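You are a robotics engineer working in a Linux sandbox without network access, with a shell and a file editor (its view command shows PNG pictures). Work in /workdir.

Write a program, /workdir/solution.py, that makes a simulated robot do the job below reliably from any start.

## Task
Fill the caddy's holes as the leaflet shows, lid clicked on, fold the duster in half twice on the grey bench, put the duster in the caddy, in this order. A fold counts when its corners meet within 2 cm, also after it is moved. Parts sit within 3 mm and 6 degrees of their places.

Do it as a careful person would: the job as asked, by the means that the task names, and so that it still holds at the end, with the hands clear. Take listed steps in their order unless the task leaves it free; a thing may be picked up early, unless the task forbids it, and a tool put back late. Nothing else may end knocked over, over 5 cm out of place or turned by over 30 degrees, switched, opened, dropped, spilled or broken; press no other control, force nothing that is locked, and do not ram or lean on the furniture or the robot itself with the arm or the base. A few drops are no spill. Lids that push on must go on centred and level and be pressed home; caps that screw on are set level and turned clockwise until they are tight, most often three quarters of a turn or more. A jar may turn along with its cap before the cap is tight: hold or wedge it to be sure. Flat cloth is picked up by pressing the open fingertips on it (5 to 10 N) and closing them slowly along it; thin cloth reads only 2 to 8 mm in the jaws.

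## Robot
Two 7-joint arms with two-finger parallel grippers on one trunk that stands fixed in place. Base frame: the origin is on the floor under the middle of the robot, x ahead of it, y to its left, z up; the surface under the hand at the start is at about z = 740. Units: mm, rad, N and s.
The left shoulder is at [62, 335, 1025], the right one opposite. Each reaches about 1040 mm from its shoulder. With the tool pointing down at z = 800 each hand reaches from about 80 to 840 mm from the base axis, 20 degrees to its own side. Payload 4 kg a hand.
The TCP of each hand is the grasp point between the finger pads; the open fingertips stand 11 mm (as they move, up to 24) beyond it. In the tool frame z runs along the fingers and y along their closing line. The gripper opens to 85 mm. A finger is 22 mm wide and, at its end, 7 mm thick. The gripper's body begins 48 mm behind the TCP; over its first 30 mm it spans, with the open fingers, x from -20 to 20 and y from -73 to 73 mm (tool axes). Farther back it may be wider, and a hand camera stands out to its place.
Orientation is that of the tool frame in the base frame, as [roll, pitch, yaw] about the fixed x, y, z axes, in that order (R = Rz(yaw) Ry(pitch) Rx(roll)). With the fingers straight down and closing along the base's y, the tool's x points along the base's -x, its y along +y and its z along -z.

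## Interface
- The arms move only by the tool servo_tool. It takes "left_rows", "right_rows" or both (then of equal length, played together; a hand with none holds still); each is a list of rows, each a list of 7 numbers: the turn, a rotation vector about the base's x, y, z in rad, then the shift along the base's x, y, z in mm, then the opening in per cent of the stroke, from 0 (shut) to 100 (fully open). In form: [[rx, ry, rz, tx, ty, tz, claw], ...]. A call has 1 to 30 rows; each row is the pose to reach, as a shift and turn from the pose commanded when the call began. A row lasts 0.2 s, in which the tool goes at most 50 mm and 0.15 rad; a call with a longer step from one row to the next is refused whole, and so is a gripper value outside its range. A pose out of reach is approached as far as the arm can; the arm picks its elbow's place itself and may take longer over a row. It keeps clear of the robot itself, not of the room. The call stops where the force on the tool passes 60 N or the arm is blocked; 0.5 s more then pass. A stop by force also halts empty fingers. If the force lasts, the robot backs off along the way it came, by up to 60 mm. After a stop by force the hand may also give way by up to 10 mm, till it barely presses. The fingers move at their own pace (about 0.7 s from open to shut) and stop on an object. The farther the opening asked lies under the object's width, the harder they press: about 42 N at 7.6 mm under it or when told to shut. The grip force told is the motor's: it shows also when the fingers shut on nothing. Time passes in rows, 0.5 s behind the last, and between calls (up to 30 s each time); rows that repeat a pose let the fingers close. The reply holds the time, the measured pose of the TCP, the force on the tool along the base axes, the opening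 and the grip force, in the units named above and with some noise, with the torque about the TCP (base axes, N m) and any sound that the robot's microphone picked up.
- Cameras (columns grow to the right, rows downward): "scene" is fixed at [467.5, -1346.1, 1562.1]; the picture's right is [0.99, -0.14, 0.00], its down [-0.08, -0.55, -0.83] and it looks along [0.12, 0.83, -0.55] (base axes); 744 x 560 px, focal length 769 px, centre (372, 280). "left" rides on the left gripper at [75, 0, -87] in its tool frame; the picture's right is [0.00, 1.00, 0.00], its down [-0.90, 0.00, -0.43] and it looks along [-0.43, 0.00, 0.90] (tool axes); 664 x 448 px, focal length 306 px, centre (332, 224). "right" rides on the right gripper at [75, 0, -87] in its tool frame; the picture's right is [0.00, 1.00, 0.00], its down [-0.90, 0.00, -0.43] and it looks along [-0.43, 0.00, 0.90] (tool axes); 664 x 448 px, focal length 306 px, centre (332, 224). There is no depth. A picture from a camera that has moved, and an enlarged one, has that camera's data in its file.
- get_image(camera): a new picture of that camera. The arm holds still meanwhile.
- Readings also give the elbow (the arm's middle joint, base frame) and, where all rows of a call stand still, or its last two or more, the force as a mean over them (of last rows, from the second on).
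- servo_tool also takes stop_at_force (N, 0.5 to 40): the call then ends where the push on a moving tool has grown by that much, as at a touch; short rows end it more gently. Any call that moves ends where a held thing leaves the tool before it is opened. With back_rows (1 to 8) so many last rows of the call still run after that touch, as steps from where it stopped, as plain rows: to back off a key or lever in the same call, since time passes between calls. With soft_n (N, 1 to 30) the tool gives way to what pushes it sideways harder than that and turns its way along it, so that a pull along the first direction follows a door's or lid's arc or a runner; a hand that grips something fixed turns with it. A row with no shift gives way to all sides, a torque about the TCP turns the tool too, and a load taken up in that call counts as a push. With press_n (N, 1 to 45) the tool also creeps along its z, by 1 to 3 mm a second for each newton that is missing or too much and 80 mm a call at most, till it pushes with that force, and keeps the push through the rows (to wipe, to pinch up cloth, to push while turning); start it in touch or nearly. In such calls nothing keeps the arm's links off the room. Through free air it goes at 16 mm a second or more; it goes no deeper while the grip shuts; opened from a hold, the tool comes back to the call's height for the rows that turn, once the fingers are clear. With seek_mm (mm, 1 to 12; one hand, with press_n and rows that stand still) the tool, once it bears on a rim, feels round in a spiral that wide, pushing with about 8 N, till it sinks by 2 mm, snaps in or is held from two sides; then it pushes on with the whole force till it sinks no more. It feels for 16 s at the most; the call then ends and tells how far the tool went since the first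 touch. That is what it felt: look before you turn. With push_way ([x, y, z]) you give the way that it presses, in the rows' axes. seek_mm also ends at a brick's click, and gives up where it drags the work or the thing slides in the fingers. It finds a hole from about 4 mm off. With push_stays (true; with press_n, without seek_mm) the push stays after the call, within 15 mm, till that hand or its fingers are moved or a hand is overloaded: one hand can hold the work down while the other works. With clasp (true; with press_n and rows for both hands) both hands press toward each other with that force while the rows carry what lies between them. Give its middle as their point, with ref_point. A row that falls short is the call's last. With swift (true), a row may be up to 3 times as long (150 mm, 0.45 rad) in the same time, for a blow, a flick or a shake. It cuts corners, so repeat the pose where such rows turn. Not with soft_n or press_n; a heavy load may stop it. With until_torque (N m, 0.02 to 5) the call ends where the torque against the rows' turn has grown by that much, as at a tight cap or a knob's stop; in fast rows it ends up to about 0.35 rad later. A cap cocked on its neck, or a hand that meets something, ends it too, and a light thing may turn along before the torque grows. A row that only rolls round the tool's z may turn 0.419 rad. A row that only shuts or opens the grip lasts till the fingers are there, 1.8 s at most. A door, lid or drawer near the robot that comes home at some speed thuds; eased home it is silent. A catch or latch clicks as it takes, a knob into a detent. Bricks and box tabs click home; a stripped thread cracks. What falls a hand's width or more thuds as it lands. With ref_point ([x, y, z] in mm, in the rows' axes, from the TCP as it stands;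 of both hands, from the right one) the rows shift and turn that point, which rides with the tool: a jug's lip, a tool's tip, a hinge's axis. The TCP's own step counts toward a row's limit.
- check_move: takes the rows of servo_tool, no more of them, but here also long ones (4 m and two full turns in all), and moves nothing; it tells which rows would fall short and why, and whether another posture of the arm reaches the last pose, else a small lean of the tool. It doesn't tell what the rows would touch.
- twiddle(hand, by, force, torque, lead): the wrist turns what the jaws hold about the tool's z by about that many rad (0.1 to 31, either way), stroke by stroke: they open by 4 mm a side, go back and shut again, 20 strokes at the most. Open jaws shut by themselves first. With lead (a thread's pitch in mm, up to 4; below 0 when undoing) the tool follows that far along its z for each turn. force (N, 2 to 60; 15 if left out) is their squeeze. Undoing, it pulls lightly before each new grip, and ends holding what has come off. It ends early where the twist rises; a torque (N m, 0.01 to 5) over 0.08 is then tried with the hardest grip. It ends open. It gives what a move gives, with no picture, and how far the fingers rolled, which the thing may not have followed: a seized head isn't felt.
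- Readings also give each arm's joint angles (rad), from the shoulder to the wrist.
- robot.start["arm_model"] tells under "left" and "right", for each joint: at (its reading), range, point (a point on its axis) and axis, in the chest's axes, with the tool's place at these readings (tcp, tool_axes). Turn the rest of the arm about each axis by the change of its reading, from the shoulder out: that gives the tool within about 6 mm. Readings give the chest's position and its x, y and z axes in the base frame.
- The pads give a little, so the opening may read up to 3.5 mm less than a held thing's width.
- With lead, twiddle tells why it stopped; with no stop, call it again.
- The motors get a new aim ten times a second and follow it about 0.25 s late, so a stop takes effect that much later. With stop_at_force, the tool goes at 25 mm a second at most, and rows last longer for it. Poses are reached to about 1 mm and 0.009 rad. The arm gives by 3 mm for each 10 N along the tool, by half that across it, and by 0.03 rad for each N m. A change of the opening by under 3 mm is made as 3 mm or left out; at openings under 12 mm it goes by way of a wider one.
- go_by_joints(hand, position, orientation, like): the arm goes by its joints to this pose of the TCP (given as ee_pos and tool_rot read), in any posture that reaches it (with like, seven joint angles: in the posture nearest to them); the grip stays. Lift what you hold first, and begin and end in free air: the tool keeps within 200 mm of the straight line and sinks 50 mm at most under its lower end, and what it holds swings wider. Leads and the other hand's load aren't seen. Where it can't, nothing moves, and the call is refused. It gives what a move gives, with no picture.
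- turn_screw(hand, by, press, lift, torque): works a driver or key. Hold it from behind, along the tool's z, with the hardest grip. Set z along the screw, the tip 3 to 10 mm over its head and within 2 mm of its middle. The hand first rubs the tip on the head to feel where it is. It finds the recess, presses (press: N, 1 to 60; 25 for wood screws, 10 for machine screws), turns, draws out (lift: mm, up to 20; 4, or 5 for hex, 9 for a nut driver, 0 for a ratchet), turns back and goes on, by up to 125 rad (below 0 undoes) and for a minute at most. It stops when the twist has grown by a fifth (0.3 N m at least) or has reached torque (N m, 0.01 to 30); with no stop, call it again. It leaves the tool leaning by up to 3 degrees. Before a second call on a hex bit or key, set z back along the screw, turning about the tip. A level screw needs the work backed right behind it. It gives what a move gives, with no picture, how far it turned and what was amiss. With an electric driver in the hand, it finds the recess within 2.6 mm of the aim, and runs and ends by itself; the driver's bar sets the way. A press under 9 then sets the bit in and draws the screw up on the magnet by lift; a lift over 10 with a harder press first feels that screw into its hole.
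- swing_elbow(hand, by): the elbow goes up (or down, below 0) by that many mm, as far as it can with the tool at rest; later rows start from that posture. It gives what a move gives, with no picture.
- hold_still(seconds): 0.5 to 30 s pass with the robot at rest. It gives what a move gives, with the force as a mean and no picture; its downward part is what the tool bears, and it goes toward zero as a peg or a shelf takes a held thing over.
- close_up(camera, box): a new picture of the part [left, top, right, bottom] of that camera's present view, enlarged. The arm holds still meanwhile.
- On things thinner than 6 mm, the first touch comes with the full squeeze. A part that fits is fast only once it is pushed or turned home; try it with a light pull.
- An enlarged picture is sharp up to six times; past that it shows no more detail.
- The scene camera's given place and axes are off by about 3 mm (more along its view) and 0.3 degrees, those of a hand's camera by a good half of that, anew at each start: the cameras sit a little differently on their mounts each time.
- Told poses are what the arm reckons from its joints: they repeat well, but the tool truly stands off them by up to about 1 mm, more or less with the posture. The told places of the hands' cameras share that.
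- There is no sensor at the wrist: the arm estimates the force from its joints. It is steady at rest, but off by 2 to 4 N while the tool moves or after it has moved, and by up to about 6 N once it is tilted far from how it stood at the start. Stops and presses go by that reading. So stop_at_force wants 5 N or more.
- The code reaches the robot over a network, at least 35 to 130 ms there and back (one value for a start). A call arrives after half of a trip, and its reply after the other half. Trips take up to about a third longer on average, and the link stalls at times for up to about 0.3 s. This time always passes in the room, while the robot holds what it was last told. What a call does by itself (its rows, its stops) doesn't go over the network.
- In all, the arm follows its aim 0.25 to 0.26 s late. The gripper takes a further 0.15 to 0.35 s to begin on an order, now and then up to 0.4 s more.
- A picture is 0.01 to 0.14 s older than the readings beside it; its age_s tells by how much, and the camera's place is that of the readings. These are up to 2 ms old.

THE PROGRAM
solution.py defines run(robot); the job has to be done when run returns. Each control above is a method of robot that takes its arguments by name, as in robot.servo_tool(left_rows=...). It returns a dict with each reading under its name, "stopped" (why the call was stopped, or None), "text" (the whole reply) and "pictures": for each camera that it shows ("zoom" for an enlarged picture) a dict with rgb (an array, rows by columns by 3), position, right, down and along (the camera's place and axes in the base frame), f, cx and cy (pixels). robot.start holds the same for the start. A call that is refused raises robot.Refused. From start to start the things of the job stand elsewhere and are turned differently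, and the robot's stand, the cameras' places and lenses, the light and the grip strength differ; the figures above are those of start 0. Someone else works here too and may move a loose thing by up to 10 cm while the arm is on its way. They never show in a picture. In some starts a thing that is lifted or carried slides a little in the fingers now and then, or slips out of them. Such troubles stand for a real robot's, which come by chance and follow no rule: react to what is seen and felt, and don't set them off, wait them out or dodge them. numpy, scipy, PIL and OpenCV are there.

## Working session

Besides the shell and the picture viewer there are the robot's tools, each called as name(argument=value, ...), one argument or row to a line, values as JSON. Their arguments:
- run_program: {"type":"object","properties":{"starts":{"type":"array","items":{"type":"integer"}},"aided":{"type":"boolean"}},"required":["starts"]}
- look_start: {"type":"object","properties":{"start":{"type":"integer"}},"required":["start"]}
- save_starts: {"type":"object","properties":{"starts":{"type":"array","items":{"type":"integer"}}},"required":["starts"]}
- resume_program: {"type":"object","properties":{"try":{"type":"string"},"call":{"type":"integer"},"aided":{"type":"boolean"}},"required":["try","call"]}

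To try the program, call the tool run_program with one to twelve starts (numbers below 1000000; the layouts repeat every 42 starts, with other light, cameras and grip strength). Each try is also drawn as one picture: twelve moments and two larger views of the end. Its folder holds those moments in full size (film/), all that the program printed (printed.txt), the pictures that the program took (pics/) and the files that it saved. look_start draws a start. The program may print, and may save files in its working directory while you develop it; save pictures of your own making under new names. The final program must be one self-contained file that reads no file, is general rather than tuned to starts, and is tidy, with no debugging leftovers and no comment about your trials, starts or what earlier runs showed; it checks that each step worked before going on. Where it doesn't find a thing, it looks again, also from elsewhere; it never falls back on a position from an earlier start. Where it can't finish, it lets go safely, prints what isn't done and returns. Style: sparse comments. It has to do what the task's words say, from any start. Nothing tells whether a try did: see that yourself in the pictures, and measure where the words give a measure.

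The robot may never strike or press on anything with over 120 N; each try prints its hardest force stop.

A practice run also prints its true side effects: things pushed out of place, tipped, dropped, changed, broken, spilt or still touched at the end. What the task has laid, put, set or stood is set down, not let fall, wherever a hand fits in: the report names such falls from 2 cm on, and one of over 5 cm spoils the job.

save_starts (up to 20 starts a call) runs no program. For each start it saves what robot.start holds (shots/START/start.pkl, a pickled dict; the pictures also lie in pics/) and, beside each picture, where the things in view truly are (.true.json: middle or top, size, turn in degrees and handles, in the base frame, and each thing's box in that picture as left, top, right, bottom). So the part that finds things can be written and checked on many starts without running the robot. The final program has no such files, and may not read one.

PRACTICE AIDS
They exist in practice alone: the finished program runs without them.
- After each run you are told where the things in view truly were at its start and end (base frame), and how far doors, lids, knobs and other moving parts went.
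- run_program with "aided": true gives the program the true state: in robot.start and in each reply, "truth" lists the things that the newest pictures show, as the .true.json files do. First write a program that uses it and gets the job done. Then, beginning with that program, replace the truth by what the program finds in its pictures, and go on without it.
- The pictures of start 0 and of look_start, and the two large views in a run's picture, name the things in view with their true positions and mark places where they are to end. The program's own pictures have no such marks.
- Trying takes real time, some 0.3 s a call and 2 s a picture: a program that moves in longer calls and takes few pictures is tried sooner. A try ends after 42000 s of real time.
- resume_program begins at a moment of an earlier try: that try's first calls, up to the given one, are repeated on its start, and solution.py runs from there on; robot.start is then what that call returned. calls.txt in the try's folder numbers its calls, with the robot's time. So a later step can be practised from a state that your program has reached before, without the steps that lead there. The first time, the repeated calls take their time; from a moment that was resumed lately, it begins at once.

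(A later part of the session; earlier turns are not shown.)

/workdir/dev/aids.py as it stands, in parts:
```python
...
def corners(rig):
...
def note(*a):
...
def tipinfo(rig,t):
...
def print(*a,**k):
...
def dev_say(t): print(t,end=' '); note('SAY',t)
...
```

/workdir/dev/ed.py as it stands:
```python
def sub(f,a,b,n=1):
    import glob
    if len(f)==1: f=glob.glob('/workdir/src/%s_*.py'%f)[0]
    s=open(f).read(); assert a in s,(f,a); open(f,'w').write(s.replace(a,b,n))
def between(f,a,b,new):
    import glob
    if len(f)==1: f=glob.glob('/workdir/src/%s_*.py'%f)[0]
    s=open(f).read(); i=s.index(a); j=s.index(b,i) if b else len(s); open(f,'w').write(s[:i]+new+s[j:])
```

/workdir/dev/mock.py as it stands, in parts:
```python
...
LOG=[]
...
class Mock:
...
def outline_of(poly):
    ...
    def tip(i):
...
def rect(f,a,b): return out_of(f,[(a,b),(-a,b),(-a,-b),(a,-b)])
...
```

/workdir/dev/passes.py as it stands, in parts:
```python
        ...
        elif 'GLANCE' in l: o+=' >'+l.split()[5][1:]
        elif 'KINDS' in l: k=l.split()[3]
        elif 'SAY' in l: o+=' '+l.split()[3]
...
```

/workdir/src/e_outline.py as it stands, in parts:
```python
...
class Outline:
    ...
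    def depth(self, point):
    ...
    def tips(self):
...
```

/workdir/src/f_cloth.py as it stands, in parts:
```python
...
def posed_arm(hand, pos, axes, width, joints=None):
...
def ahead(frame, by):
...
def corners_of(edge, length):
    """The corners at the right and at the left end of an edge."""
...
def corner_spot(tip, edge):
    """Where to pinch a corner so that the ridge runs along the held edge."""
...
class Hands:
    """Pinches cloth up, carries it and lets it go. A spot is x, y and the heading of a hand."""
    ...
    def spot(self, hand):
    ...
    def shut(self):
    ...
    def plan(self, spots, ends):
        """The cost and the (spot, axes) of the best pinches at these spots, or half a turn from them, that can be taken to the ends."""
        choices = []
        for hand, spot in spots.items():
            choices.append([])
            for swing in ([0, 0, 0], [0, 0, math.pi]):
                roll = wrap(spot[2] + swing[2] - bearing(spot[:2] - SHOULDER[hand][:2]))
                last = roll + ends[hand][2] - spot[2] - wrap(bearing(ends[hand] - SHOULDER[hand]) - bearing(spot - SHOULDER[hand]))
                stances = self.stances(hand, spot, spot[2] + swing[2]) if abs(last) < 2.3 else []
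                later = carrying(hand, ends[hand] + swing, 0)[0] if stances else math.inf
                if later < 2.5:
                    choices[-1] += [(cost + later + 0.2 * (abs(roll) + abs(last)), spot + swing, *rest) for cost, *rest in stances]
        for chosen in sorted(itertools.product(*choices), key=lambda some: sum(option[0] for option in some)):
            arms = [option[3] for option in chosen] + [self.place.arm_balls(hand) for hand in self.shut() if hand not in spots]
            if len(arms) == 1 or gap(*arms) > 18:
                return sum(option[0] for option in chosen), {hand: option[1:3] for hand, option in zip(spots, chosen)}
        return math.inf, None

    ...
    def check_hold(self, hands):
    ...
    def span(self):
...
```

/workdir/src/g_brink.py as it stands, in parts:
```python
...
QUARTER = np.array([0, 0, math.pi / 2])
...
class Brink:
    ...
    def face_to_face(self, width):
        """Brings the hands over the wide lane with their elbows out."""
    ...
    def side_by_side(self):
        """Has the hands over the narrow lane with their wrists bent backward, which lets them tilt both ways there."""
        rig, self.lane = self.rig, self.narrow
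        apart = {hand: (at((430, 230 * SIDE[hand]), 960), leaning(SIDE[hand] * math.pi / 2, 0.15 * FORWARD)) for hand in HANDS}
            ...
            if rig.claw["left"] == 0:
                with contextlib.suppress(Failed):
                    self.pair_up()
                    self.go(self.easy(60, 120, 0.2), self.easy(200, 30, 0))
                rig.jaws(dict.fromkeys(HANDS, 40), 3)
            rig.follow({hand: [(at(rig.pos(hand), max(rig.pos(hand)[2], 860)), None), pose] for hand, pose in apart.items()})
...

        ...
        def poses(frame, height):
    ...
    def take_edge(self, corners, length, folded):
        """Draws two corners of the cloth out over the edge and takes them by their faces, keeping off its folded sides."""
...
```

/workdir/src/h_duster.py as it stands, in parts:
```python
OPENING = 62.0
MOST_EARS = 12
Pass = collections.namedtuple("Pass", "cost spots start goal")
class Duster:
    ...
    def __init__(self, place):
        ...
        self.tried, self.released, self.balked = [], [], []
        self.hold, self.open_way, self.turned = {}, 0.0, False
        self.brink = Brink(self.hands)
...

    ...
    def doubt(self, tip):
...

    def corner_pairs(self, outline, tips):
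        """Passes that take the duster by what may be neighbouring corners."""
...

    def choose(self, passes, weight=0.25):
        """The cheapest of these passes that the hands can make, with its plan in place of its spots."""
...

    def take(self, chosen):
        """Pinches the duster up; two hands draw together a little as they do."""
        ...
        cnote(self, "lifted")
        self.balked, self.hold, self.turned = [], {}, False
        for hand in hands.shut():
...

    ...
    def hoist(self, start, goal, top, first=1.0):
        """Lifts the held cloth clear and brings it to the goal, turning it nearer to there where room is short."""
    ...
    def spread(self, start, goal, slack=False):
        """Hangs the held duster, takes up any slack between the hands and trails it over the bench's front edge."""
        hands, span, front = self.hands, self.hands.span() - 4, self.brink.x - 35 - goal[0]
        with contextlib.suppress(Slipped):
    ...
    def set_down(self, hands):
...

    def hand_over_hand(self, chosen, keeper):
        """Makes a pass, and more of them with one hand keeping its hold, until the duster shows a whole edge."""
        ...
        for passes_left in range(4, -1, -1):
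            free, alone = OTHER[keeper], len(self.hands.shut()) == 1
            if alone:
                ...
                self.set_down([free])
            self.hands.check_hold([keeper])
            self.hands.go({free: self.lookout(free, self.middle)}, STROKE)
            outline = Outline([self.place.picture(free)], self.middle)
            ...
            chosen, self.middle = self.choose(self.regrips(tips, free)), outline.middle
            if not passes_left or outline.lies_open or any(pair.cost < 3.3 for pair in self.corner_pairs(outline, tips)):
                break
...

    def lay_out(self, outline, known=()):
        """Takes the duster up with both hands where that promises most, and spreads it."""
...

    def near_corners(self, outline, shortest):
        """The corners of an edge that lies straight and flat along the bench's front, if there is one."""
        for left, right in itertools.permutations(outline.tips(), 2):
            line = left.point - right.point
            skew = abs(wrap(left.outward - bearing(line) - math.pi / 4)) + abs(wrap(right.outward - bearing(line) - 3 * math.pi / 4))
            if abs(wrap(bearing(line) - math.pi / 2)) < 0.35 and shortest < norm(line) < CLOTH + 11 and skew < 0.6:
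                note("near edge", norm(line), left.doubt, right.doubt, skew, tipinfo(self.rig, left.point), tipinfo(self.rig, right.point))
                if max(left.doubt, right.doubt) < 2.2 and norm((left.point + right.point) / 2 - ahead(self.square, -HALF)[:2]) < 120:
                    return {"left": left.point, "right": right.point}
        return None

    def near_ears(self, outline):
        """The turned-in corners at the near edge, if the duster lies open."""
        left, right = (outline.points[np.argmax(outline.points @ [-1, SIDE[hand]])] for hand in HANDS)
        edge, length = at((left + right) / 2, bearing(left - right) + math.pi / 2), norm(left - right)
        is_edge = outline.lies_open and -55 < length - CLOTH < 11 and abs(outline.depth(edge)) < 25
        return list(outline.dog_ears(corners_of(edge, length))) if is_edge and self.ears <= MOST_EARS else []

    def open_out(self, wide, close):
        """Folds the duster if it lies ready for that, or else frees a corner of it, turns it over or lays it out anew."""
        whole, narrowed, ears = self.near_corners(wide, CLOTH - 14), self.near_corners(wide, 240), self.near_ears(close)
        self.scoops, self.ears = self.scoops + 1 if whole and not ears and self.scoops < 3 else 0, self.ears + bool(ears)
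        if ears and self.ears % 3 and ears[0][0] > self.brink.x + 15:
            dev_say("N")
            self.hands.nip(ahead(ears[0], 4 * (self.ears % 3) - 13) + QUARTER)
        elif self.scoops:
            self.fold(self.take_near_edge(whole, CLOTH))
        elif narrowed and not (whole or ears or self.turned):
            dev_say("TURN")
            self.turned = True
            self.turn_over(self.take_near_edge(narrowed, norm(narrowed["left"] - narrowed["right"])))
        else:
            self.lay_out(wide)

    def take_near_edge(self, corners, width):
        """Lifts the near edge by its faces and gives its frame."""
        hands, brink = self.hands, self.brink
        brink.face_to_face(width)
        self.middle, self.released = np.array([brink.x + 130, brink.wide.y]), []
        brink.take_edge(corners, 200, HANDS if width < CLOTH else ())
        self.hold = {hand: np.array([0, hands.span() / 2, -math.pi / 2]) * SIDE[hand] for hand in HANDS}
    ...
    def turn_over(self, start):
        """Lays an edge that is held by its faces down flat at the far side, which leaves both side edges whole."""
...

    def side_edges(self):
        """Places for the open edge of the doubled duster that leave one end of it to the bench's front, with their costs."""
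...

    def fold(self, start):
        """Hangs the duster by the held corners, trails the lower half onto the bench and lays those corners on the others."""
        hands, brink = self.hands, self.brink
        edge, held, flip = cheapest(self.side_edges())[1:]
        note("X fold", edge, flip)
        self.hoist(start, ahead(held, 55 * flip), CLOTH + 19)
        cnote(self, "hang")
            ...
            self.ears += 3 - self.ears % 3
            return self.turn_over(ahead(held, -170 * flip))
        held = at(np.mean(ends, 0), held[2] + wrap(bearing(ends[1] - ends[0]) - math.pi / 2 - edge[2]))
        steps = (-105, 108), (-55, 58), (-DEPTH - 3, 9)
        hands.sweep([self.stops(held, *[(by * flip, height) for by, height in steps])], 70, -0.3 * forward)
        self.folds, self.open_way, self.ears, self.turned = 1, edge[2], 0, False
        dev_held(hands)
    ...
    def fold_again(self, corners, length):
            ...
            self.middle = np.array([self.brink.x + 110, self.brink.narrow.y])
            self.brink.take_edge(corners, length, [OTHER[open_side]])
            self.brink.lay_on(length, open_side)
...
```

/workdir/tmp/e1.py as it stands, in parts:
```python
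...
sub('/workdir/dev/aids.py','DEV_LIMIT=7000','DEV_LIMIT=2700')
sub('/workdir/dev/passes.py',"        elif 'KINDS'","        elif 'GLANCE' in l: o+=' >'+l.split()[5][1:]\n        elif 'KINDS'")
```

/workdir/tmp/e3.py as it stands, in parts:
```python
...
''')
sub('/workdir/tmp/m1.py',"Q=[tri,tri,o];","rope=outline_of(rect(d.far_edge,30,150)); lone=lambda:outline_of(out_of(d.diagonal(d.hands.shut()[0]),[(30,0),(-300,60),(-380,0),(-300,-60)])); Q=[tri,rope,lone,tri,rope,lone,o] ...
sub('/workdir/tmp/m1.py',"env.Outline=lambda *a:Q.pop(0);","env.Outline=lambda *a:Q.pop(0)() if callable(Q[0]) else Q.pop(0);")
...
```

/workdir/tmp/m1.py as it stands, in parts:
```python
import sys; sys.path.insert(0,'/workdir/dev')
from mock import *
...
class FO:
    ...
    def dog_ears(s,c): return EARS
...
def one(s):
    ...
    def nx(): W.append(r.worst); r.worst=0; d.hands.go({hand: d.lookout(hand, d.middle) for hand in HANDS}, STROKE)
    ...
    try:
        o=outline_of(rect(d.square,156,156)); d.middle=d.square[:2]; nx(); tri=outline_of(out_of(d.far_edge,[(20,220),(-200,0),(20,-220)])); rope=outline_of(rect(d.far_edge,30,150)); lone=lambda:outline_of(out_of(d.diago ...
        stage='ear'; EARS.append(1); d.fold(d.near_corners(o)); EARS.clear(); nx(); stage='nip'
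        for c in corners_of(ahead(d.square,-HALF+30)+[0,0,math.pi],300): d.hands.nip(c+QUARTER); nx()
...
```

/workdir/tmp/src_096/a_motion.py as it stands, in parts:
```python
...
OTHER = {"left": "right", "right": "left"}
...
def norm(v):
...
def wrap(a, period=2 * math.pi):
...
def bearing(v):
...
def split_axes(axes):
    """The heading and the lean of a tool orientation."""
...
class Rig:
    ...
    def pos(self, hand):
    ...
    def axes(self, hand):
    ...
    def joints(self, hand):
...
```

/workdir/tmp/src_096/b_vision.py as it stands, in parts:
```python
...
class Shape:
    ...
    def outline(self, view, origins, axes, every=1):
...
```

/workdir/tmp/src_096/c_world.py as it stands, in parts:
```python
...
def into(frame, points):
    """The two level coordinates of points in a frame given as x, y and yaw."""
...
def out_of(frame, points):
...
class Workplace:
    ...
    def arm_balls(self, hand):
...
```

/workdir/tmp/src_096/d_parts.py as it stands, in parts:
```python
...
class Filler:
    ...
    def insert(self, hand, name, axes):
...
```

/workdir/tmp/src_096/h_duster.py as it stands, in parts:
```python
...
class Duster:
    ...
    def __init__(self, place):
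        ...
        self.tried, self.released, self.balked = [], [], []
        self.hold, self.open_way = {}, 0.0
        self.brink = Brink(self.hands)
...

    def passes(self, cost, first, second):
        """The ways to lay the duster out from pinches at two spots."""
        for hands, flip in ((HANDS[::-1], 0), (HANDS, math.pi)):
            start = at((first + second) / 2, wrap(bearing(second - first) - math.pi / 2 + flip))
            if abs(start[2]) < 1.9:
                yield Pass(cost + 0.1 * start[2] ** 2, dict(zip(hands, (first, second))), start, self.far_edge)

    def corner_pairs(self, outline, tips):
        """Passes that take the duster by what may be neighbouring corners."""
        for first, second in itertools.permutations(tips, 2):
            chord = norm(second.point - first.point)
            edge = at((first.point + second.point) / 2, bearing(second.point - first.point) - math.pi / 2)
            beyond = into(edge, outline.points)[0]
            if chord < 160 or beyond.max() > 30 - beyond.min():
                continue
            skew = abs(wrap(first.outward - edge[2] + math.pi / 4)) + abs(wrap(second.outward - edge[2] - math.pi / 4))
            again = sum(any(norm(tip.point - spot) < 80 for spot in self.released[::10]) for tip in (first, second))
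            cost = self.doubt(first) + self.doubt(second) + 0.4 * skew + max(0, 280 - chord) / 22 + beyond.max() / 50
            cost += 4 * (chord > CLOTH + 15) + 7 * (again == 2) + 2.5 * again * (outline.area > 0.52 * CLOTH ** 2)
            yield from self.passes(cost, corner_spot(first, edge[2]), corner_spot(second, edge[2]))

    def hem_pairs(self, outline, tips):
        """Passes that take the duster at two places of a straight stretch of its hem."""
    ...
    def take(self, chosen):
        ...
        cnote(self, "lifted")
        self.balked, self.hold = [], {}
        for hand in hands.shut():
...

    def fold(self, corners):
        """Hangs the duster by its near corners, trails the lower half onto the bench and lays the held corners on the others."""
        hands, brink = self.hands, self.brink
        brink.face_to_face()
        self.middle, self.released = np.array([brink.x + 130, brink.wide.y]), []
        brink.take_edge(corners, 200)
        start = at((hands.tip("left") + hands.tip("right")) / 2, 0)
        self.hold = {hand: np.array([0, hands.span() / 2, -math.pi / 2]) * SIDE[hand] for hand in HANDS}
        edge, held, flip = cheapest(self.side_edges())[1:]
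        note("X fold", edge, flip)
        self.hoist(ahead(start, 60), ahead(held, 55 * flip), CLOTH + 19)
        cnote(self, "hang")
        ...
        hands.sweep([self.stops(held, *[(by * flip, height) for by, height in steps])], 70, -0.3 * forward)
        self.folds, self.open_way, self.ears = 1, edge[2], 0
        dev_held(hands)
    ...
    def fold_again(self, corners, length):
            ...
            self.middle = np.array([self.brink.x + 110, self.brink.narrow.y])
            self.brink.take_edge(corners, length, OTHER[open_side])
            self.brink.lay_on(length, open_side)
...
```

```bash
cd /workdir && cp tmp/src_096/g_brink.py src/g_brink.py && cat > tmp/e5.py <<'E'
import sys; sys.path.insert(0,'/workdir/dev')
from ed import *
sub('h','self.balked, self.hold, self.turned = [], {}, False','self.balked, self.hold = [], {}')
sub('h','self.hold, self.open_way, self.turned = {}, 0.0, False','self.hold, self.open_way = {}, 0.0')
sub('h','take_edge(corners, length, [OTHER[open_side]])','take_edge(corners, length, OTHER[open_side])')
sub('h','self.folds, self.open_way, self.ears, self.turned = 1, edge[2], 0, False','self.folds, self.open_way, self.ears = 1, edge[2], 0')
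between('h','    def corner_pairs(','    def choose','''    def passes(self, cost, first, second):
        """The ways to lay the duster out from pinches at two spots."""
        for hands, flip in ((HANDS[::-1], 0), (HANDS, math.pi)):
            start = at((first + second) / 2, wrap(bearing(second - first) - math.pi / 2 + flip))
            if abs(start[2]) < 1.9:
                yield Pass(cost + 0.1 * start[2] ** 2, dict(zip(hands, (first, second))), start, self.far_edge)

    def corner_pairs(self, outline, tips, shortest=160):
        """Passes that take the duster by what may be neighbouring corners."""
        for first, second in itertools.permutations(tips, 2):
            chord = norm(second.point - first.point)
            edge = at((first.point + second.point) / 2, bearing(second.point - first.point) - math.pi / 2)
            beyond = into(edge, outline.points)[0]
            if chord < shortest or beyond.max() > 30 - beyond.min():
                continue
            skew = abs(wrap(first.outward - edge[2] + math.pi / 4)) + abs(wrap(second.outward - edge[2] - math.pi / 4))
            again = sum(any(norm(tip.point - spot) < 80 for spot in self.released) for tip in (first, second))
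            cost = self.doubt(first) + self.doubt(second) + 0.4 * skew + max(0, 280 - chord) / 22 + beyond.max() / 50
            cost += 4 * (chord > CLOTH + 15) + 7 * (again == 2) + 2.5 * again * outline.lies_open
            yield from self.passes(cost, corner_spot(first, edge[2]), corner_spot(second, edge[2]))

''')
between('h','    def hand_over_hand(','            free, alone = ','''    def hand_over_hand(self, chosen, keeper, keep=0):
        """Makes a pass, and more of them with one hand keeping its hold, until the duster shows a whole edge.

        A grip on a clean corner is kept for two more passes: with the second, both ridges run along the held edge.
        """
        self.take(chosen)
        for passes_left in range(6, -1, -1):
''')
between('h','            if not passes_left or outline.lies_open','    def lay_out','''            if not passes_left or outline.lies_open and keep != 1 or any(one.cost < 3.3 for one in self.corner_pairs(outline, tips, WHOLE)):
                break
            if chosen.cost < (7 if alone else 4.5):
                self.take(chosen)
                keeper, keep = (keeper, keep - 1) if keep and chosen.cost < 3.5 and outline.area > 0.35 * CLOTH ** 2 else (free, 2)
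                dev_say("k%d" % keep)
            elif alone or passes_left < 3 or outline.area > 0.31 * CLOTH ** 2:
                break
        self.set_down([keeper])

''')
between('h','    def near_corners','    def side_edges','''    def near_corners(self, outline, shortest):
        """The corners of an edge that lies straight and flat along the bench's front, if there is one."""
        for left, right in itertools.permutations(outline.tips(), 2):
            line = left.point - right.point
            skew = abs(wrap(left.outward - bearing(line) - math.pi / 4)) + abs(wrap(right.outward - bearing(line) - 3 * math.pi / 4))
            if abs(wrap(bearing(line) - math.pi / 2)) < 0.35 and shortest < norm(line) < CLOTH + 11 and skew < 0.6:
                note("near edge", norm(line), left.doubt, right.doubt, skew, tipinfo(self.rig, left.point), tipinfo(self.rig, right.point))
                if max(left.doubt, right.doubt) < 2.2 and norm((left.point + right.point) / 2 - ahead(self.square, -HALF)[:2]) < 120:
                    return {"left": left, "right": right}
        return None

    def near_ears(self, outline):
        """The turned-in corners at the near edge, if the duster lies open."""
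        left, right = (outline.points[np.argmax(outline.points @ [-1, SIDE[hand]])] for hand in HANDS)
        edge, length = at((left + right) / 2, bearing(left - right) + math.pi / 2), norm(left - right)
        is_edge = outline.lies_open and -55 < length - CLOTH < 11 and abs(outline.depth(edge)) < 25
        return list(outline.dog_ears(corners_of(edge, length))) if is_edge and self.ears <= MOST_EARS else []

    def free_sides(self, tips):
        """Spreads a duster with a side turned in: a ridge across that side would keep it so, and one along it does not."""
        self.keeper = keeper = OTHER[self.keeper]
        spots = {hand: corner_spot(tip, SIDE[hand] * math.pi / 2 if hand == keeper else math.pi) for hand, tip in tips.items()}
        self.hand_over_hand(self.choose(self.passes(0, *spots.values())), keeper, 1)

    def open_out(self, wide, close):
        """Folds the duster if it lies ready for that, or else frees a corner or a side of it or lays it out anew."""
        whole, narrowed, ears = self.near_corners(wide, WHOLE), self.near_corners(wide, 230), self.near_ears(close)
        self.scoops, self.ears = self.scoops + 1 if whole and not ears and self.scoops < 3 else 0, self.ears + bool(ears)
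        if ears and self.ears % 3 and ears[0][0] > self.brink.x + 15:
            dev_say("N")
            self.hands.nip(ahead(ears[0], 4 * (self.ears % 3) - 13) + QUARTER)
        elif self.scoops:
            self.fold({hand: tip.point for hand, tip in whole.items()})
        elif narrowed and wide.lies_open and not whole and self.setbacks < 2:
            dev_say("SIDE")
            self.free_sides(narrowed)
        else:
            self.lay_out(wide)

''')
between('h','    def fold(self, start)','        edge, held, flip = cheapest','''    def fold(self, corners):
        """Hangs the duster by its near corners, trails the lower half onto the bench and lays the held corners on the others."""
        hands, brink = self.hands, self.brink
        brink.face_to_face()
        self.middle, self.released = np.array([brink.x + 130, brink.wide.y]), []
        brink.take_edge(corners, 200)
        start = at((hands.tip("left") + hands.tip("right")) / 2, 0)
        self.hold = {hand: np.array([0, hands.span() / 2, -math.pi / 2]) * SIDE[hand] for hand in HANDS}
''')
sub('h','self.hoist(start, ahead(held','self.hoist(ahead(start, 60), ahead(held')
sub('h','''            return self.turn_over(ahead(held, -170 * flip))
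''','''            self.spread(ahead(held, -170 * flip), ahead(self.square, HALF + 10))
            return self.set_down(HANDS)
''')
sub('h','self.hold, self.open_way = {}, 0.0','self.hold, self.keeper, self.open_way = {}, "left", 0.0')
sub('h','MOST_EARS = 12','WHOLE = CLOTH - 14\nMOST_EARS = 12')
sub('h','self.hands.span() - 4,','self.hands.span() - 6,')
sub('/workdir/tmp/m1.py',"Q=[tri,rope,lone,tri,rope,lone,o];","kite=lambda:outline_of(out_of(d.far_edge,[(20,140*SIDE[d.hands.shut()[0]]),(-255,110*SIDE[d.hands.shut()[0]]),(-200,-20*SIDE[d.hands.shut()[0]]),(20,-50*SIDE[d.hands.shut()[0]])])); nar=outline_of(rect(ahead(d.far_edge,-120),135,135)); Q=[rope,lone,kite,nar,o,nar,o,nar,o];")
sub('/workdir/tmp/m1.py',"(330 if len(Q)>1 else 250); d.lay_out(o);","(330 if len(Q)>7 else 220); d.lay_out(o); assert len(Q)==4,len(Q); stage='side'; nx(); d.free_sides(d.near_corners(nar,230)); nx(); d.free_sides(d.near_corners(nar,230));")
sub('/workdir/tmp/m1.py',"d.near_corners(o)","{h:t.point for h,t in d.near_corners(o,298).items()}",2)
sub('/workdir/dev/passes.py',"        elif 'KINDS'","        elif 'SAY k' in l or 'SAY SIDE' in l: o+=' '+l.split()[-1]\n        elif 'SAY C' in l: pass\n        elif 'KINDS'")
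E
python3 tmp/e5.py; cat dev/passes.py; time python3 tmp/m1.py
```

```text
import sys,re,glob
for f in sorted(glob.glob('/workdir/runs/%s_start*/notes.txt'%sys.argv[1])):
    if len(sys.argv)>2 and f.split('start')[1].split('/')[0] not in sys.argv[2:]: continue
    o=''; on=False; k='c'
    for l in open(f):
        if '] NEAT' in l:
            on=True; m=re.search(r'\[(\d+) .*NEAT (\d) \[(.*)\] ([\d.]+) (\w+) gap ([\d.]+)',l); a,b=map(float,m[3].split())
            o+=' | %s'%(('%.2f'%(a*b*float(m[4])/312**2))[1:] if m[2]=='0' else '%s:GAP%d'%(m[2],float(m[6])))
        elif not on: continue
        elif 'GLANCE' in l: o+=' >'+l.split()[5][1:]
        elif 'SAY k' in l or 'SAY SIDE' in l: o+=' '+l.split()[-1]
        elif 'SAY C' in l: pass
        elif 'KINDS' in l: k=l.split()[3]
        elif 'SAY' in l: o+=' '+l.split()[3]
        elif 'PASS' in l:
            m=re.search(r'PASS (\w+) ([\d.]+) 0 (\[.*?\]) ',l); o+=' %s%d'%(k,float(m[2]))+''.join('abcd'[t[0]] if t[1]<56 else '-' for t in eval(m[3])); k='c'
        elif '] span' in l: o+=' s%d'%float(l.split()[-1])
        elif 'TROUBLE' in l: o+=' !'+(l.split('TROUBLE')[1][5:25].strip() if 'not in the jaws' not in l else '')
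    print(f.split('/')[-2],o)
0 E415 y0 lay the left hand did not reach its place ROUTE fault left 1 40.69 [496. -96. 828.4] [-0.6 0.3 -0.1 1.9 0. 1. 0.5] | ROUTE fault left 2 40.69 [496. -96. 828.4] [ 0. 0.2 0. 1.6 0. 1.4 -0. ] w[]
1 E215 y0 ok w[1.3 0.9 0.5 1. 0.1 0. 1. 1.3 0.2]
2 E465 y0 lay the left hand did not reach its place ROUTE fault left 1 36.76 [544.2 -96. 829.1] [-0.8 0.3 -0.3 1.9 0.1 1. 0.4] | ROUTE fault left 2 36.77 [544.2 -96. 829.1] [ 0. 0.2 0. 1.6 0. 1.4 -0. ] w[]
3 E215 y0 ear the arms have no room to carry the duster FAULT left 107.84 [-2.7 -0.9 -2.6 1.6 -1.2 1.1 2.3] 9 10 | FAULT right 21.64 [-0.2 0.7 -1. 2.1 0.7 0.6 0.4] 0 10 w[1.3 0.7 1.1]
4 E365 y0 ok w[0.9 0.7 0.7 0.8 0.6 0. 0.7 1.2 0.7]
5 E315 y0 ok w[1.1 0.5 0.5 0.6 0.4 0. 1.2 1.2 0.5]
6 E315 y0 ok w[1.1 0.5 0.5 0.6 0.4 0. 1.2 1.2 0.5]
7 E265 y0 ok w[1.1 0.5 0.4 0.9 0. 0. 1.1 1.3 0. ]
8 E415 y0 lay the left hand did not reach its place ROUTE fault left 1 40.69 [496. -96. 828.4] [-0.6 0.3 -0.1 1.9 0. 1. 0.5] | ROUTE fault left 2 40.69 [496. -96. 828.4] [ 0. 0.2 0. 1.6 0. 1.4 -0. ] w[]
9 E215 y0 ear the arms have no room to carry the duster FAULT left 139.82 [-2.7 -0.9 -2.6 1.6 -1.2 1.1 2.4] 9 10 | FAULT right 18.43 [-0.2 0.7 -1. 2.1 0.7 0.6 0.3] 0 10 w[1.3 0.8 0.9]
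10 E315 y0 ok w[1.1 0.5 0.5 0.6 0.4 0. 1.2 1.2 0.5]
11 E415 y0 lay the left hand did not reach its place ROUTE fault left 1 35.34 [496. -76. 828.4] [-0.6 0.3 -0.1 1.9 0. 1. 0.5] | ROUTE fault left 2 35.34 [496. -76. 828.4] [ 0. 0.2 0. 1.6 0. 1.4 -0. ] w[]
12 E265 y0 ok w[1.1 0.5 0.4 0.9 0. 0. 1.1 1.3 0.6]
13 E365 y0 ok w[0.9 0.7 0.7 0.8 0.6 0. 0.7 1.2 0.2]
14 E415 y0 side the right hand did not reach its place ROUTE fault right 1 42.34 [496. 156. 828.4] [-0.5 0.3 -0. 1.9 0. 1. 0.5] | ROUTE fault right 2 42.34 [496. 156. 828.4] [ 0. 0.2 -0. 1.6 -0. 1.4 -0. ] w[1.1 0.7]
15 E465 y0 lay the left hand did not reach its place ROUTE fault left 1 28.65 [544.2 -76. 829.1] [-0.7 0.3 -0.2 1.9 0.1 1. 0.4] | ROUTE fault left 2 28.65 [544.2 -76. 829.1] [ 0. 0.2 0. 1.6 0. 1.4 -0. ] w[]
16 E315 y0 ok w[1.1 0.5 0.5 0.6 0.4 0. 1.2 1.2 0.3]
17 E315 y0 ok w[1.2 0.6 0.5 0.7 0.6 0. 1.2 1.2 0.9]
18 E215 y0 ok w[1.2 0.6 1.3 0.9 0. 0. 1. 1.3 0.2]
19 E265 y0 ok w[1.1 0.5 0.4 0.9 0. 0. 1.1 1.3 0.4]
20 E365 y40 side the right hand did not reach its place ROUTE fault right 1 45.56 [446. 196. 828.4] [-0.5 0.3 -0. 1.9 -0. 1. 0.5] | ROUTE fault right 2 45.56 [446. 196. 828.4] [ 0. 0.2 -0. 1.6 -0. 1.4 -0. ] w[1.2 0.7]
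21 E315 y0 ok w[1.1 0.5 0.5 0.6 0.4 0. 1.2 1.2 0.3]
22 E365 y40 side the right hand did not reach its place ROUTE fault right 1 45.56 [446. 196. 828.4] [-0.5 0.3 -0. 1.9 -0. 1. 0.5] | ROUTE fault right 2 45.56 [446. 196. 828.4] [ 0. 0.2 -0. 1.6 -0. 1.4 -0. ] w[1.2 0.7]
23 E315 y0 ok w[1.1 0.5 0.5 0.6 0.4 0. 1.2 1.2 0.9]
24 E365 y100 ok w[1. 0.9 0.8 0.9 0.7 0. 0.9 1.3 0.5]
25 E415 y0 lay the left hand did not reach its place ROUTE fault left 1 40.69 [496. -96. 828.4] [-0.6 0.3 -0.1 1.9 0. 1. 0.5] | ROUTE fault left 2 40.69 [496. -96. 828.4] [ 0. 0.2 0. 1.6 0. 1.4 -0. ] w[]
26 E365 y0 ok w[0.9 0.7 0.7 0.8 0.6 0. 0.7 1.2 0.7]
27 E315 y0 ok w[1.1 0.5 0.5 0.6 0.4 0. 1.2 1.2 0. ]
28 E365 y0 ok w[0.9 0.7 0.7 0.8 0.6 0. 0.7 1.2 0.4]
29 E265 y0 ok w[1.1 0.5 0.4 0.9 0. 0. 1.1 1.3 0.4]
30 E365 y0 ok w[0.9 0.7 0.7 0.8 0.6 0. 0.7 1.2 0.9]
31 E265 y60 ok w[1.2 0.9 0.2 0.9 0.3 0.1 1.2 1.3 0. ]
32 E265 y0 ok w[1.1 0.5 0.4 0.9 0. 0. 1.1 1.3 0.7]
33 E465 y0 lay the left hand did not reach its place ROUTE fault left 1 36.76 [544.2 -96. 829.1] [-0.8 0.3 -0.3 1.9 0.1 1. 0.4] | ROUTE fault left 2 36.77 [544.2 -96. 829.1] [ 0. 0.2 0. 1.6 0. 1.4 -0. ] w[]
34 E315 y0 ok w[1.1 0.5 0.5 0.6 0. 0. 1.2 1.2 0.5]
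35 E415 y0 lay the left hand did not reach its place ROUTE fault left 1 40.69 [496. -96. 828.4] [-0.6 0.3 -0.1 1.9 0. 1. 0.5] | ROUTE fault left 2 40.69 [496. -96. 828.4] [ 0. 0.2 0. 1.6 0. 1.4 -0. ] w[]
36 E315 y-60 ok w[0.7 0.7 0.9 0.7 0.6 0.3 0.7 1.3 0.5]
37 E315 y0 ok w[1.1 0.5 0.5 0.6 0.4 0. 1.2 1.2 0.5]
38 E315 y0 ok w[1.1 0.6 0.4 0.6 0.5 0. 1.2 1.2 1. ]
39 E215 y0 ok w[1.2 0.6 1.3 0.9 0. 0. 1. 1.3 0.6]
40 E365 y0 ok w[1. 0.9 0.9 1.2 1. 0. 0.7 1.2 0.4]
41 E365 y0 ok w[0.9 0.7 0.7 0.8 0.6 0. 0.7 1.2 0.4]
real	1m29.169s
user	2m53.180s
sys	0m0.068s
```

```bash
cd /workdir && cat > tmp/w7.py <<'E'
import sys; sys.path.insert(0,'/workdir/tmp'); sys.argv=sys.argv[:1]
import m1
from m1 import *
g0=Hands.go
def go(self,poses,claw):
    if self.shut():
        (h,(p,a)),=poses.items(); k=OTHER[h]; A=posed_arm(h,p,a,62); B=self.place.arm_balls(k)
        D=np.linalg.norm(A[:,None,:3]-B[:,:3],axis=2)-B[:,3]-A[:,3:]; i,j=np.unravel_index(D.argmin(),D.shape)
        LOG.append('GO %s %s %s kept %s %s gap %.0f %s %s'%(h,p,split_axes(a),self.rig.pos(k),split_axes(self.rig.axes(k)),D.min(),A[i],B[j]))
    g0(self,poses,claw)
Hands.go=go
for s in (0,3):
    one(s); print('\n'.join(l[:220] for l in LOG if l[:2] in('GO','FA','PA','X '))[-1900:]); print()
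E
python3 tmp/w7.py; sed -n 1,175p src/a_motion.py
```

```text
PASS lr 2.29 0 [None, None] | [484.   0.   0.] [725.   0.   0.]
GO right [ 521.9 -142.  1079.7] (0.11641322306403085, array([0.3, 0.4])) kept [722.6 165.6 797.4] (-1.5707970950671173, array([ 0.1, -0. ])) gap 259 [ 511.6 -107.9 1126.3   14. ] [ 639.9  197.5 1129.3   58. ]
GO right [ 521.9 -142.  1079.7] (0.11641322306403085, array([0.3, 0.4])) kept [740.1 142.1 797.4] (-1.570797002735125, array([ 0.1, -0. ])) gap 246 [ 511.6 -107.9 1126.3   14. ] [ 656.1  175.9 1124.4   58. ]
PASS r 2.90 0 [None] | [632.2  40.3  -0.8] [725.   0.   0.]
GO right [522.  -60.9 828.4] (0.23182380450040238, array([0., 0.])) kept [740.1 142.1 797.4] (-1.570797002735125, array([ 0.1, -0. ])) gap 120 [599.9 -42.5 925.4  23. ] [697.9  91.  943.4  24. ]
GO left [ 521.9  142.  1079.7] (-0.11641322306403085, array([ 0.3, -0.4])) kept [ 722.7 -111.9  797.7] (1.0600265460464173, array([0.1, 0.1])) gap 227 [ 511.6  107.9 1126.3   14. ] [ 640.6 -162.4 1127.1   58. ]
PASS l 1.72 0 [None] | [615.4 -94.4   1.4] [725.   0.   0.]
GO left [505.8 -78.9 828.4] (-0.2544509364372809, array([0., 0.])) kept [ 722.7 -111.9  797.7] (1.0600265460464173, array([0.1, 0.1])) gap 20 [ 505.8  -78.9 1138.4   56. ] [ 587.9 -188.4 1149.4   61. ]
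GO left [ 521.9  142.  1079.7] (-0.11641322306403085, array([ 0.3, -0.4])) kept [ 722.7 -111.9  797.7] (-0.36978539343947103, array([0.1, 0.1])) gap 220 [ 511.6  107.9 1126.3   14. ] [ 584.1 -177.1 1152.    61. ]
PASS l 1.12 0 [None] | [ 610.5 -103.     1.5] [725.   0.   0.]
GO left [496.  -96.  828.4] (0.0, array([0., 0.])) kept [ 722.7 -111.9  797.7] (-0.36978539343947103, array([0.1, 0.1])) gap -7 [ 496.   -96.  1138.4   56. ] [ 529.5 -197.5 1175.5   64. ]
FAULT gap -6.85 12 13
FAULT gap -6.85 16 17
FAULT gap -6.85 29 30
FAULT gap -6.85 17 18
FAULT gap -6.85 20 21
FAULT gap -6.85 24 25

.4] 0 10
FAULT left 75.45 [-2.5 -1.  -2.4  1.4 -0.8  1.1  1.9] 8 9
FAULT right 71.54 [-0.2  0.7 -0.9  2.1  0.7  0.7  0.3] 0 9
FAULT left 74.67 [-2.6 -1.  -2.4  1.4 -0.9  1.1  2. ] 8 9
FAULT right 71.13 [-0.2  0.7 -1.   2.1  0.7  0.6  0.4] 0 9
FAULT left 72.75 [-2.7 -1.  -2.5  1.4 -1.   1.1  2.2] 9 10
FAULT right 70.02 [-0.2  0.7 -1.   2.1  0.7  0.6  0.4] 0 10
FAULT left 68.54 [-2.9 -1.  -2.6  1.5 -1.2  1.2  2.3] 9 10
FAULT right 65.67 [-0.2  0.7 -1.   2.1  0.7  0.6  0.4] 0 10
FAULT left 114.42 [-2.4 -0.9 -2.4  1.5 -0.9  1.   1.9] 7 8
FAULT right 74.41 [-0.1  0.7 -0.9  2.1  0.7  0.7  0.3] 0 8
FAULT left 113.64 [-2.6 -0.9 -2.4  1.6 -1.   1.   2.1] 7 8
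FAULT right 72.75 [-0.2  0.7 -1.   2.1  0.7  0.6  0.4] 0 8
FAULT left 111.72 [-2.7 -0.9 -2.5  1.6 -1.1  1.1  2.3] 8 9
FAULT right 70.60 [-0.2  0.7 -1.   2.1  0.7  0.6  0.4] 0 9
FAULT left 107.50 [-2.9 -0.9 -2.6  1.6 -1.2  1.2  2.4] 9 10
FAULT right 59.63 [-0.2  0.7 -1.   2.1  0.7  0.6  0.4] 0 10
FAULT left 75.83 [-2.4 -1.  -2.4  1.3 -0.8  1.1  1.7] 8 9
FAULT right 28.62 [-0.2  0.7 -1.   2.1  0.7  0.7  0.4] 0 9
FAULT left 75.05 [-2.5 -1.  -2.4  1.3 -1.   1.1  1.9] 8 9
FAULT right 28.51 [-0.2  0.7 -1.   2.1  0.7  0.6  0.4] 0 9
FAULT left 73.13 [-2.6 -1.  -2.5  1.4 -1.1  1.1  2. ] 9 10
FAULT right 25.69 [-0.2  0.7 -1.   2.1  0.7  0.6  0.4] 0 10
FAULT left 68.87 [-2.7 -1.  -2.6  1.4 -1.2  1.2  2.2] 9 10
FAULT right 25.33 [-0.2  0.7 -1.   2.1  0.7  0.6  0.4] 0 10
FAULT left 114.80 [-2.3 -1.  -2.4  1.4 -0.9  1.1  1.8] 7 8
FAULT right 24.76 [-0.2  0.7 -1.   2.1  0.7  0.7  0.4] 0 8
FAULT left 114.02 [-2.4 -0.9 -2.4  1.5 -1.   1.   1.9] 7 8
FAULT right 24.52 [-0.2  0.7 -1.   2.1  0.7  0.6  0.4] 0 8
FAULT left 112.10 [-2.5 -0.9 -2.5  1.6 -1.1  1.   2.1] 8 9
FAULT right 22.64 [-0.2  0.7 -1.   2.1  0.7  0.6  0.4] 0 9
FAULT left 107.84 [-2.7 -0.9 -2.6  1.6 -1.2  1.1  2.3] 9 10
FAULT right 21.64 [-0.2  0.7 -1.   2.1  0.7  0.6  0.4] 0 10

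import collections
import contextlib
import copy
import itertools
import math

import cv2
import numpy as np
from scipy import ndimage, optimize
from scipy.spatial.transform import Rotation

HANDS = ("left", "right")
OTHER = {"left": "right", "right": "left"}
SIDE = {"left": 1.0, "right": -1.0}
SHOULDER = {"left": np.array([60.0, 330.0, 1025.0]), "right": np.array([60.0, -330.0, 1025.0])}
UPPER_ARM, FOREARM, WRIST_TO_TCP = 421.0, 314.5, 309.5
WRIST_REACH = 712.0
MAST_ROOM = 95.0
STROKE = 85.0
CAMERA_AT = np.array([75.0, 0.0, -87.3])
CAMERA_AXES = np.array([[0.0, 1.0, 0.0], [-0.9022, 0.0, -0.4313], [-0.4313, 0.0, 0.9022]]).T
BENCH_Z = 740.0
UP = np.array([0.0, 0.0, 1.0])


class Failed(Exception):
    """A step that did not work."""


def unit(v):
    v = np.asarray(v, float)
    return v / max(norm(v), 1e-9)


def norm(v):
    return math.hypot(*v)


def wrap(a, period=2 * math.pi):
    return (a + period / 2) % period - period / 2


def at(xy, z):
    return np.array([xy[0], xy[1], z], float)


def way(angle):
    return np.array([math.cos(angle), math.sin(angle)])


def bearing(v):
    return math.atan2(v[1], v[0])


def across(v):
    return np.array([-v[1], v[0]])


def turn(vector):
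    return Rotation.from_rotvec(vector).as_matrix()


def tool_axes(heading, pitch=0.0):
    """Fingers down with the camera towards heading; pitch swings the fingertips that way."""
    c, s, cp, sp = math.cos(heading), math.sin(heading), math.cos(pitch), math.sin(pitch)
    return np.array([[c * cp, s, c * sp], [s * cp, -c, s * sp], [sp, 0.0, -cp]])


def leaning(heading, lean):
    """Like tool_axes, with the fingertips swung along the level vector lean by its length."""
    return turn([lean[1], -lean[0], 0.0]) @ tool_axes(heading)


def split_axes(axes):
    """The heading and the lean of a tool orientation."""
    z = axes[:, 2]
    lean = unit(z[:2]) * math.atan2(norm(z[:2]), -z[2])
    return math.atan2(axes[1, 0] + axes[0, 1], axes[0, 0] - axes[1, 1]), lean


def wrist_of(hand, pos, axes):
    return np.asarray(pos) - WRIST_TO_TCP * axes[:, 2] - SHOULDER[hand]


def wrist_roll(hand, pos, axes, joints=None):
    """How far the camera is turned from pointing away from the shoulder."""
    spin, bend, roll = (plain_posture(hand, pos, axes) if joints is None else joints)[4:]
    rough = -SIDE[hand] * (roll + spin * max(math.cos(bend), 0))
    return rough + wrap(split_axes(axes)[0] - bearing(wrist_of(hand, pos, axes)) - rough)


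def hinge(index, angle):
    """The turn of one joint: even joints roll about the link, odd ones bend it."""
    c, s = math.cos(angle), math.sin(angle)
    return np.array([[c, 0, s], [0, 1, 0], [-s, 0, c]] if index % 2 else [[c, -s, 0], [s, c, 0], [0, 0, 1]])


def senses(hand):
    return np.array([-SIDE[hand], 1, SIDE[hand], 1, SIDE[hand], 1, SIDE[hand]])


def chain(hand, joints):
    """The places and axes of an arm's joints, and the pose of its tool."""
    frame, point, points, axes = np.eye(3), SHOULDER[hand], [], []
    for index, (sense, length) in enumerate(zip(senses(hand), (0, 0, UPPER_ARM, 0, FOREARM, 0, WRIST_TO_TCP))):
        points.append(point)
        axes.append(sense * frame[:, 2 - index % 2])
        frame = frame @ hinge(index, sense * joints[index])
        point = point + length * frame[:, 2]
    return np.array(points), np.array(axes), point, frame * [-1, -1, 1]


def rehearse(hand, joints, poses):
    """The postures that an arm takes on its way through these closely spaced poses."""
    postures = []
    for pos, axes in poses:
        for _ in range(2):
            points, hinges, tcp, tool = chain(hand, joints)
            jacobian = np.r_[np.cross(hinges, tcp - points).T / 1000, hinges.T]
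            error = np.r_[(pos - tcp) / 1000, np.cross(tool.T, axes.T).sum(0) / 2]
            joints = joints + jacobian.T @ np.linalg.solve(jacobian @ jacobian.T + 1e-4 * np.eye(6), error)
        postures.append(joints)
    return postures


def ball_joint(frame):
    """The roll, bend and roll that make up a turn."""
    return bearing(frame[:, 2]), math.acos(max(-1, min(1, frame[2, 2]))), math.atan2(frame[2, 1], -frame[2, 0])


def plain_posture(hand, pos, axes, swivel=0.0):
    """The joint angles for a pose with the elbow straight up, or swung outward by swivel."""
    wrist = wrist_of(hand, pos, axes)
    span, rise = norm(wrist), math.atan2(wrist[2], norm(wrist[:2]))
    lift, dip = (math.acos(max(-1, min(1, (a * a + span * span - b * b) / (2 * a * span))))
                 for a, b in ((UPPER_ARM, FOREARM), (FOREARM, UPPER_ARM)))
    shoulder = bearing(wrist), math.pi / 2 - rise - lift, 0
    upper = hinge(0, shoulder[0]) @ hinge(1, shoulder[1])
    if swivel:
        upper = turn(-SIDE[hand] * swivel * unit(wrist)) @ upper
        shoulder = ball_joint(upper)
    return senses(hand) * [*shoulder, lift + dip, *ball_joint((upper @ hinge(1, lift + dip)).T @ axes * [-1, -1, 1])]


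def backhand_posture(hand, pos, axes, swivel):
    """Like plain_posture, with the wrist bent the other way."""
    return wrap(plain_posture(hand, pos, axes, swivel) * [1, 1, 1, 1, 1, -1, 1] + [0, 0, 0, 0, math.pi, 0, math.pi])


def joint_strain(joints):
    """Zero for an easy posture, one or more near the end of a joint's range or with a joint stretched straight."""
    swing, _, twist, elbow, spin, bend, roll = joints
    return max(0.0, 1 + max((0.51 - elbow) / 0.53, (elbow - 2.46) / 0.14, (0.2 - bend) / 0.25, (bend - 1.96) / 0.2,
                            (abs(roll) - 2.6) / 0.7, (max(abs(spin), abs(twist), abs(swing) + 0.6) - 2.5) / 0.8))


def strain(hand, pos, axes):
    wrist, joints = wrist_of(hand, pos, axes), plain_posture(hand, pos, axes)
    return max(joint_strain(joints), 1 + (norm(wrist) - WRIST_REACH) / 70, 1 + (170 - norm(wrist[:2])) / 60,
               1 + (0.06 - joints[1]) / 0.15, 1 + (MAST_ROOM - norm((wrist + SHOULDER[hand])[:2])) / 60)


def fingertip(width):
    """How far the fingertips stand beyond the TCP at this opening."""
    return math.sqrt(57.15 ** 2 - (width / 2 - 4.9) ** 2) - 32.4


def eased(count):
    t = np.arange(1, count + 1) / count
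    return 0.5 * t + 0.25 * (1 - np.cos(math.pi * t))


class Rig:
    """The robot's arms and cameras, in absolute poses and millimetres of opening."""
```

```bash
cd /workdir && python3 - <<'E'
import sys; sys.path.insert(0,'/workdir/dev')
from ed import *
sub('f','''        for chosen in sorted(itertools.product(*choices), key=lambda some: sum(option[0] for option in some)):
            arms = [option[3] for option in chosen] + [self.place.arm_balls(hand) for hand in self.shut() if hand not in spots]
''','''        holding = [self.place.arm_balls(hand) for hand in self.shut() if hand not in spots]
        for chosen in sorted(itertools.product(*choices), key=lambda some: sum(option[0] for option in some)):
            arms = [option[3] for option in chosen] + [np.r_[balls, balls - [0, 0, 70, 0]] for balls in holding]
''')
sub('h','''            self.hands.check_hold([keeper])
''','''            with contextlib.suppress(Failed):
                self.hands.sweep([[(32, {keeper: self.hands.spot(keeper)})]], tilt=np.array([0, 0.3 * SIDE[free]]))
            self.hands.check_hold([keeper])
''')
E
grep -n -B6 -A3 "TROUBLE the arms have no room" runs/096_start3/notes.txt | cut -c1-170 | head -20; grep "X fold" runs/096_start3/notes.txt;  cat > tmp/w7.py <<'E'
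import sys; sys.path.insert(0,'/workdir/tmp'); A=[int(a) for a in sys.argv[1:]]; sys.argv=sys.argv[:1]
import m1
from m1 import *
import traceback
s0=Hands.sweep
def sweep(self,*a,**k):
    J=[self.rig.joints(h) for h in HANDS]; P=[self.tip(h) for h in HANDS]; n=len(LOG)
    try: s0(self,*a,**k)
    finally: LOG.append('SW %s %d %s %s'%([f.name+str(f.lineno) for f in traceback.extract_stack() if 'h_duster' in f.filename][-2:],len(LOG)-n,np.array(P).round(),np.array(J)))
Hands.sweep=sweep
for s in A:
    r=one(s); print('\n'.join([' '.join(l.split())[:220] for l in LOG if l[:2] in('SW','X ')][-7:])); print(r[:80])
E
python3 tmp/w7.py 3
```

```text
252-[460 t882] FAULT left 221.78 [ 0.49  0.19  0.24  2.34 -2.27  0.36  4.8 ] 18 21
253-[460 t882] FAULT right 239.77 [-1.75 -0.41 -1.82  1.61 -0.33  1.7   0.22] 2 21
254-[460 t882] FAULT left 224.83 [ 0.22  0.29  0.08  2.29 -1.78  0.51  4.38] 14 17
255-[460 t882] FAULT right 239.55 [-1.6  -0.26 -1.73  1.71 -0.31  1.55  0.16] 1 17
256-[460 t882] FAULT left 215.58 [ 0.12  0.39  0.16  2.21 -1.53  0.79  4.21] 15 19
257-[460 t882] FAULT right 237.95 [-1.41 -0.35 -2.4   2.14 -0.36  0.46 -0.5 ] 18 19
258:[460 t882] TROUBLE the arms have no room to carry the duster
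259-[464 t892] FAULT right 192.68 [-2.15 -0.08 -2.64  1.89 -0.35  1.03 -0.06] 19 20
260-[464 t892] FAULT left 157.60 [ 2.26 -0.17  1.72  1.93 -0.12  1.02 -0.25] 28 29
261-[464 t892] FAULT right 192.58 [-2.15 -0.08 -2.64  1.89 -0.35  1.03 -0.06] 25 29
[459 t875] X fold [426.7 -97.   -1.3] 1
SW ['free_sides248', 'hand_over_hand187'] 0 [[570. 131. 772.] [600. -89. 853.]] [[ 0.8 1. 0.9 1.5 -0.9 1.1 -1.2] [ 0.4 0.8 -0. 1.2 -0. 1.1 1.1]]
X fold [425.4 -97. -1.3] 1
SW ['fold289', 'hoist119'] 0 [[ 246. 158. 895.] [ 246. -118. 895.]] [[ 0.1 0.4 -1.2 2.1 0.5 1.2 0. ] [ 0.1 0.4 -1.2 2.1 0.5 1.1 0. ]]
SW ['fold292'] 0 [[ 573. -116. 1075.] [ 305. -184. 1074.]] [[ 0.2 0.8 -1.3 1. 1. 1.5 1.7] [-0.2 0.3 -1. 1.5 0.1 1.7 -0.5]]
SW ['spread134', 'hoist119'] 0 [[517. 102. 872.] [250. 34. 872.]] [[-0.2 1. -1.3 1.5 1. 1.4 1.7] [ 0.5 0.5 -0.8 1.9 0.5 1. -1.3]]
SW ['fold304', 'spread138'] 1 [[ 412. 158. 1075.] [ 412. -118. 1075.]] [[-0.4 0.4 -1.3 1.5 0.4 1.6 0.7] [-0.3 0.5 -1.3 1.4 0.4 1.6 0.6]]
SW ['fold304', 'spread141'] 144 [[ 350. 155. 811.] [ 350. -115. 811.]] [[-2.1 -0.5 -2.3 2.2 -0.9 0.7 2. ] [-0.2 0.6 -1. 2.2 0.7 0.6 0.3]]
3 E215 y0  ear the arms have no room to carry the duster FAULT left 107.84 [-2.7
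```

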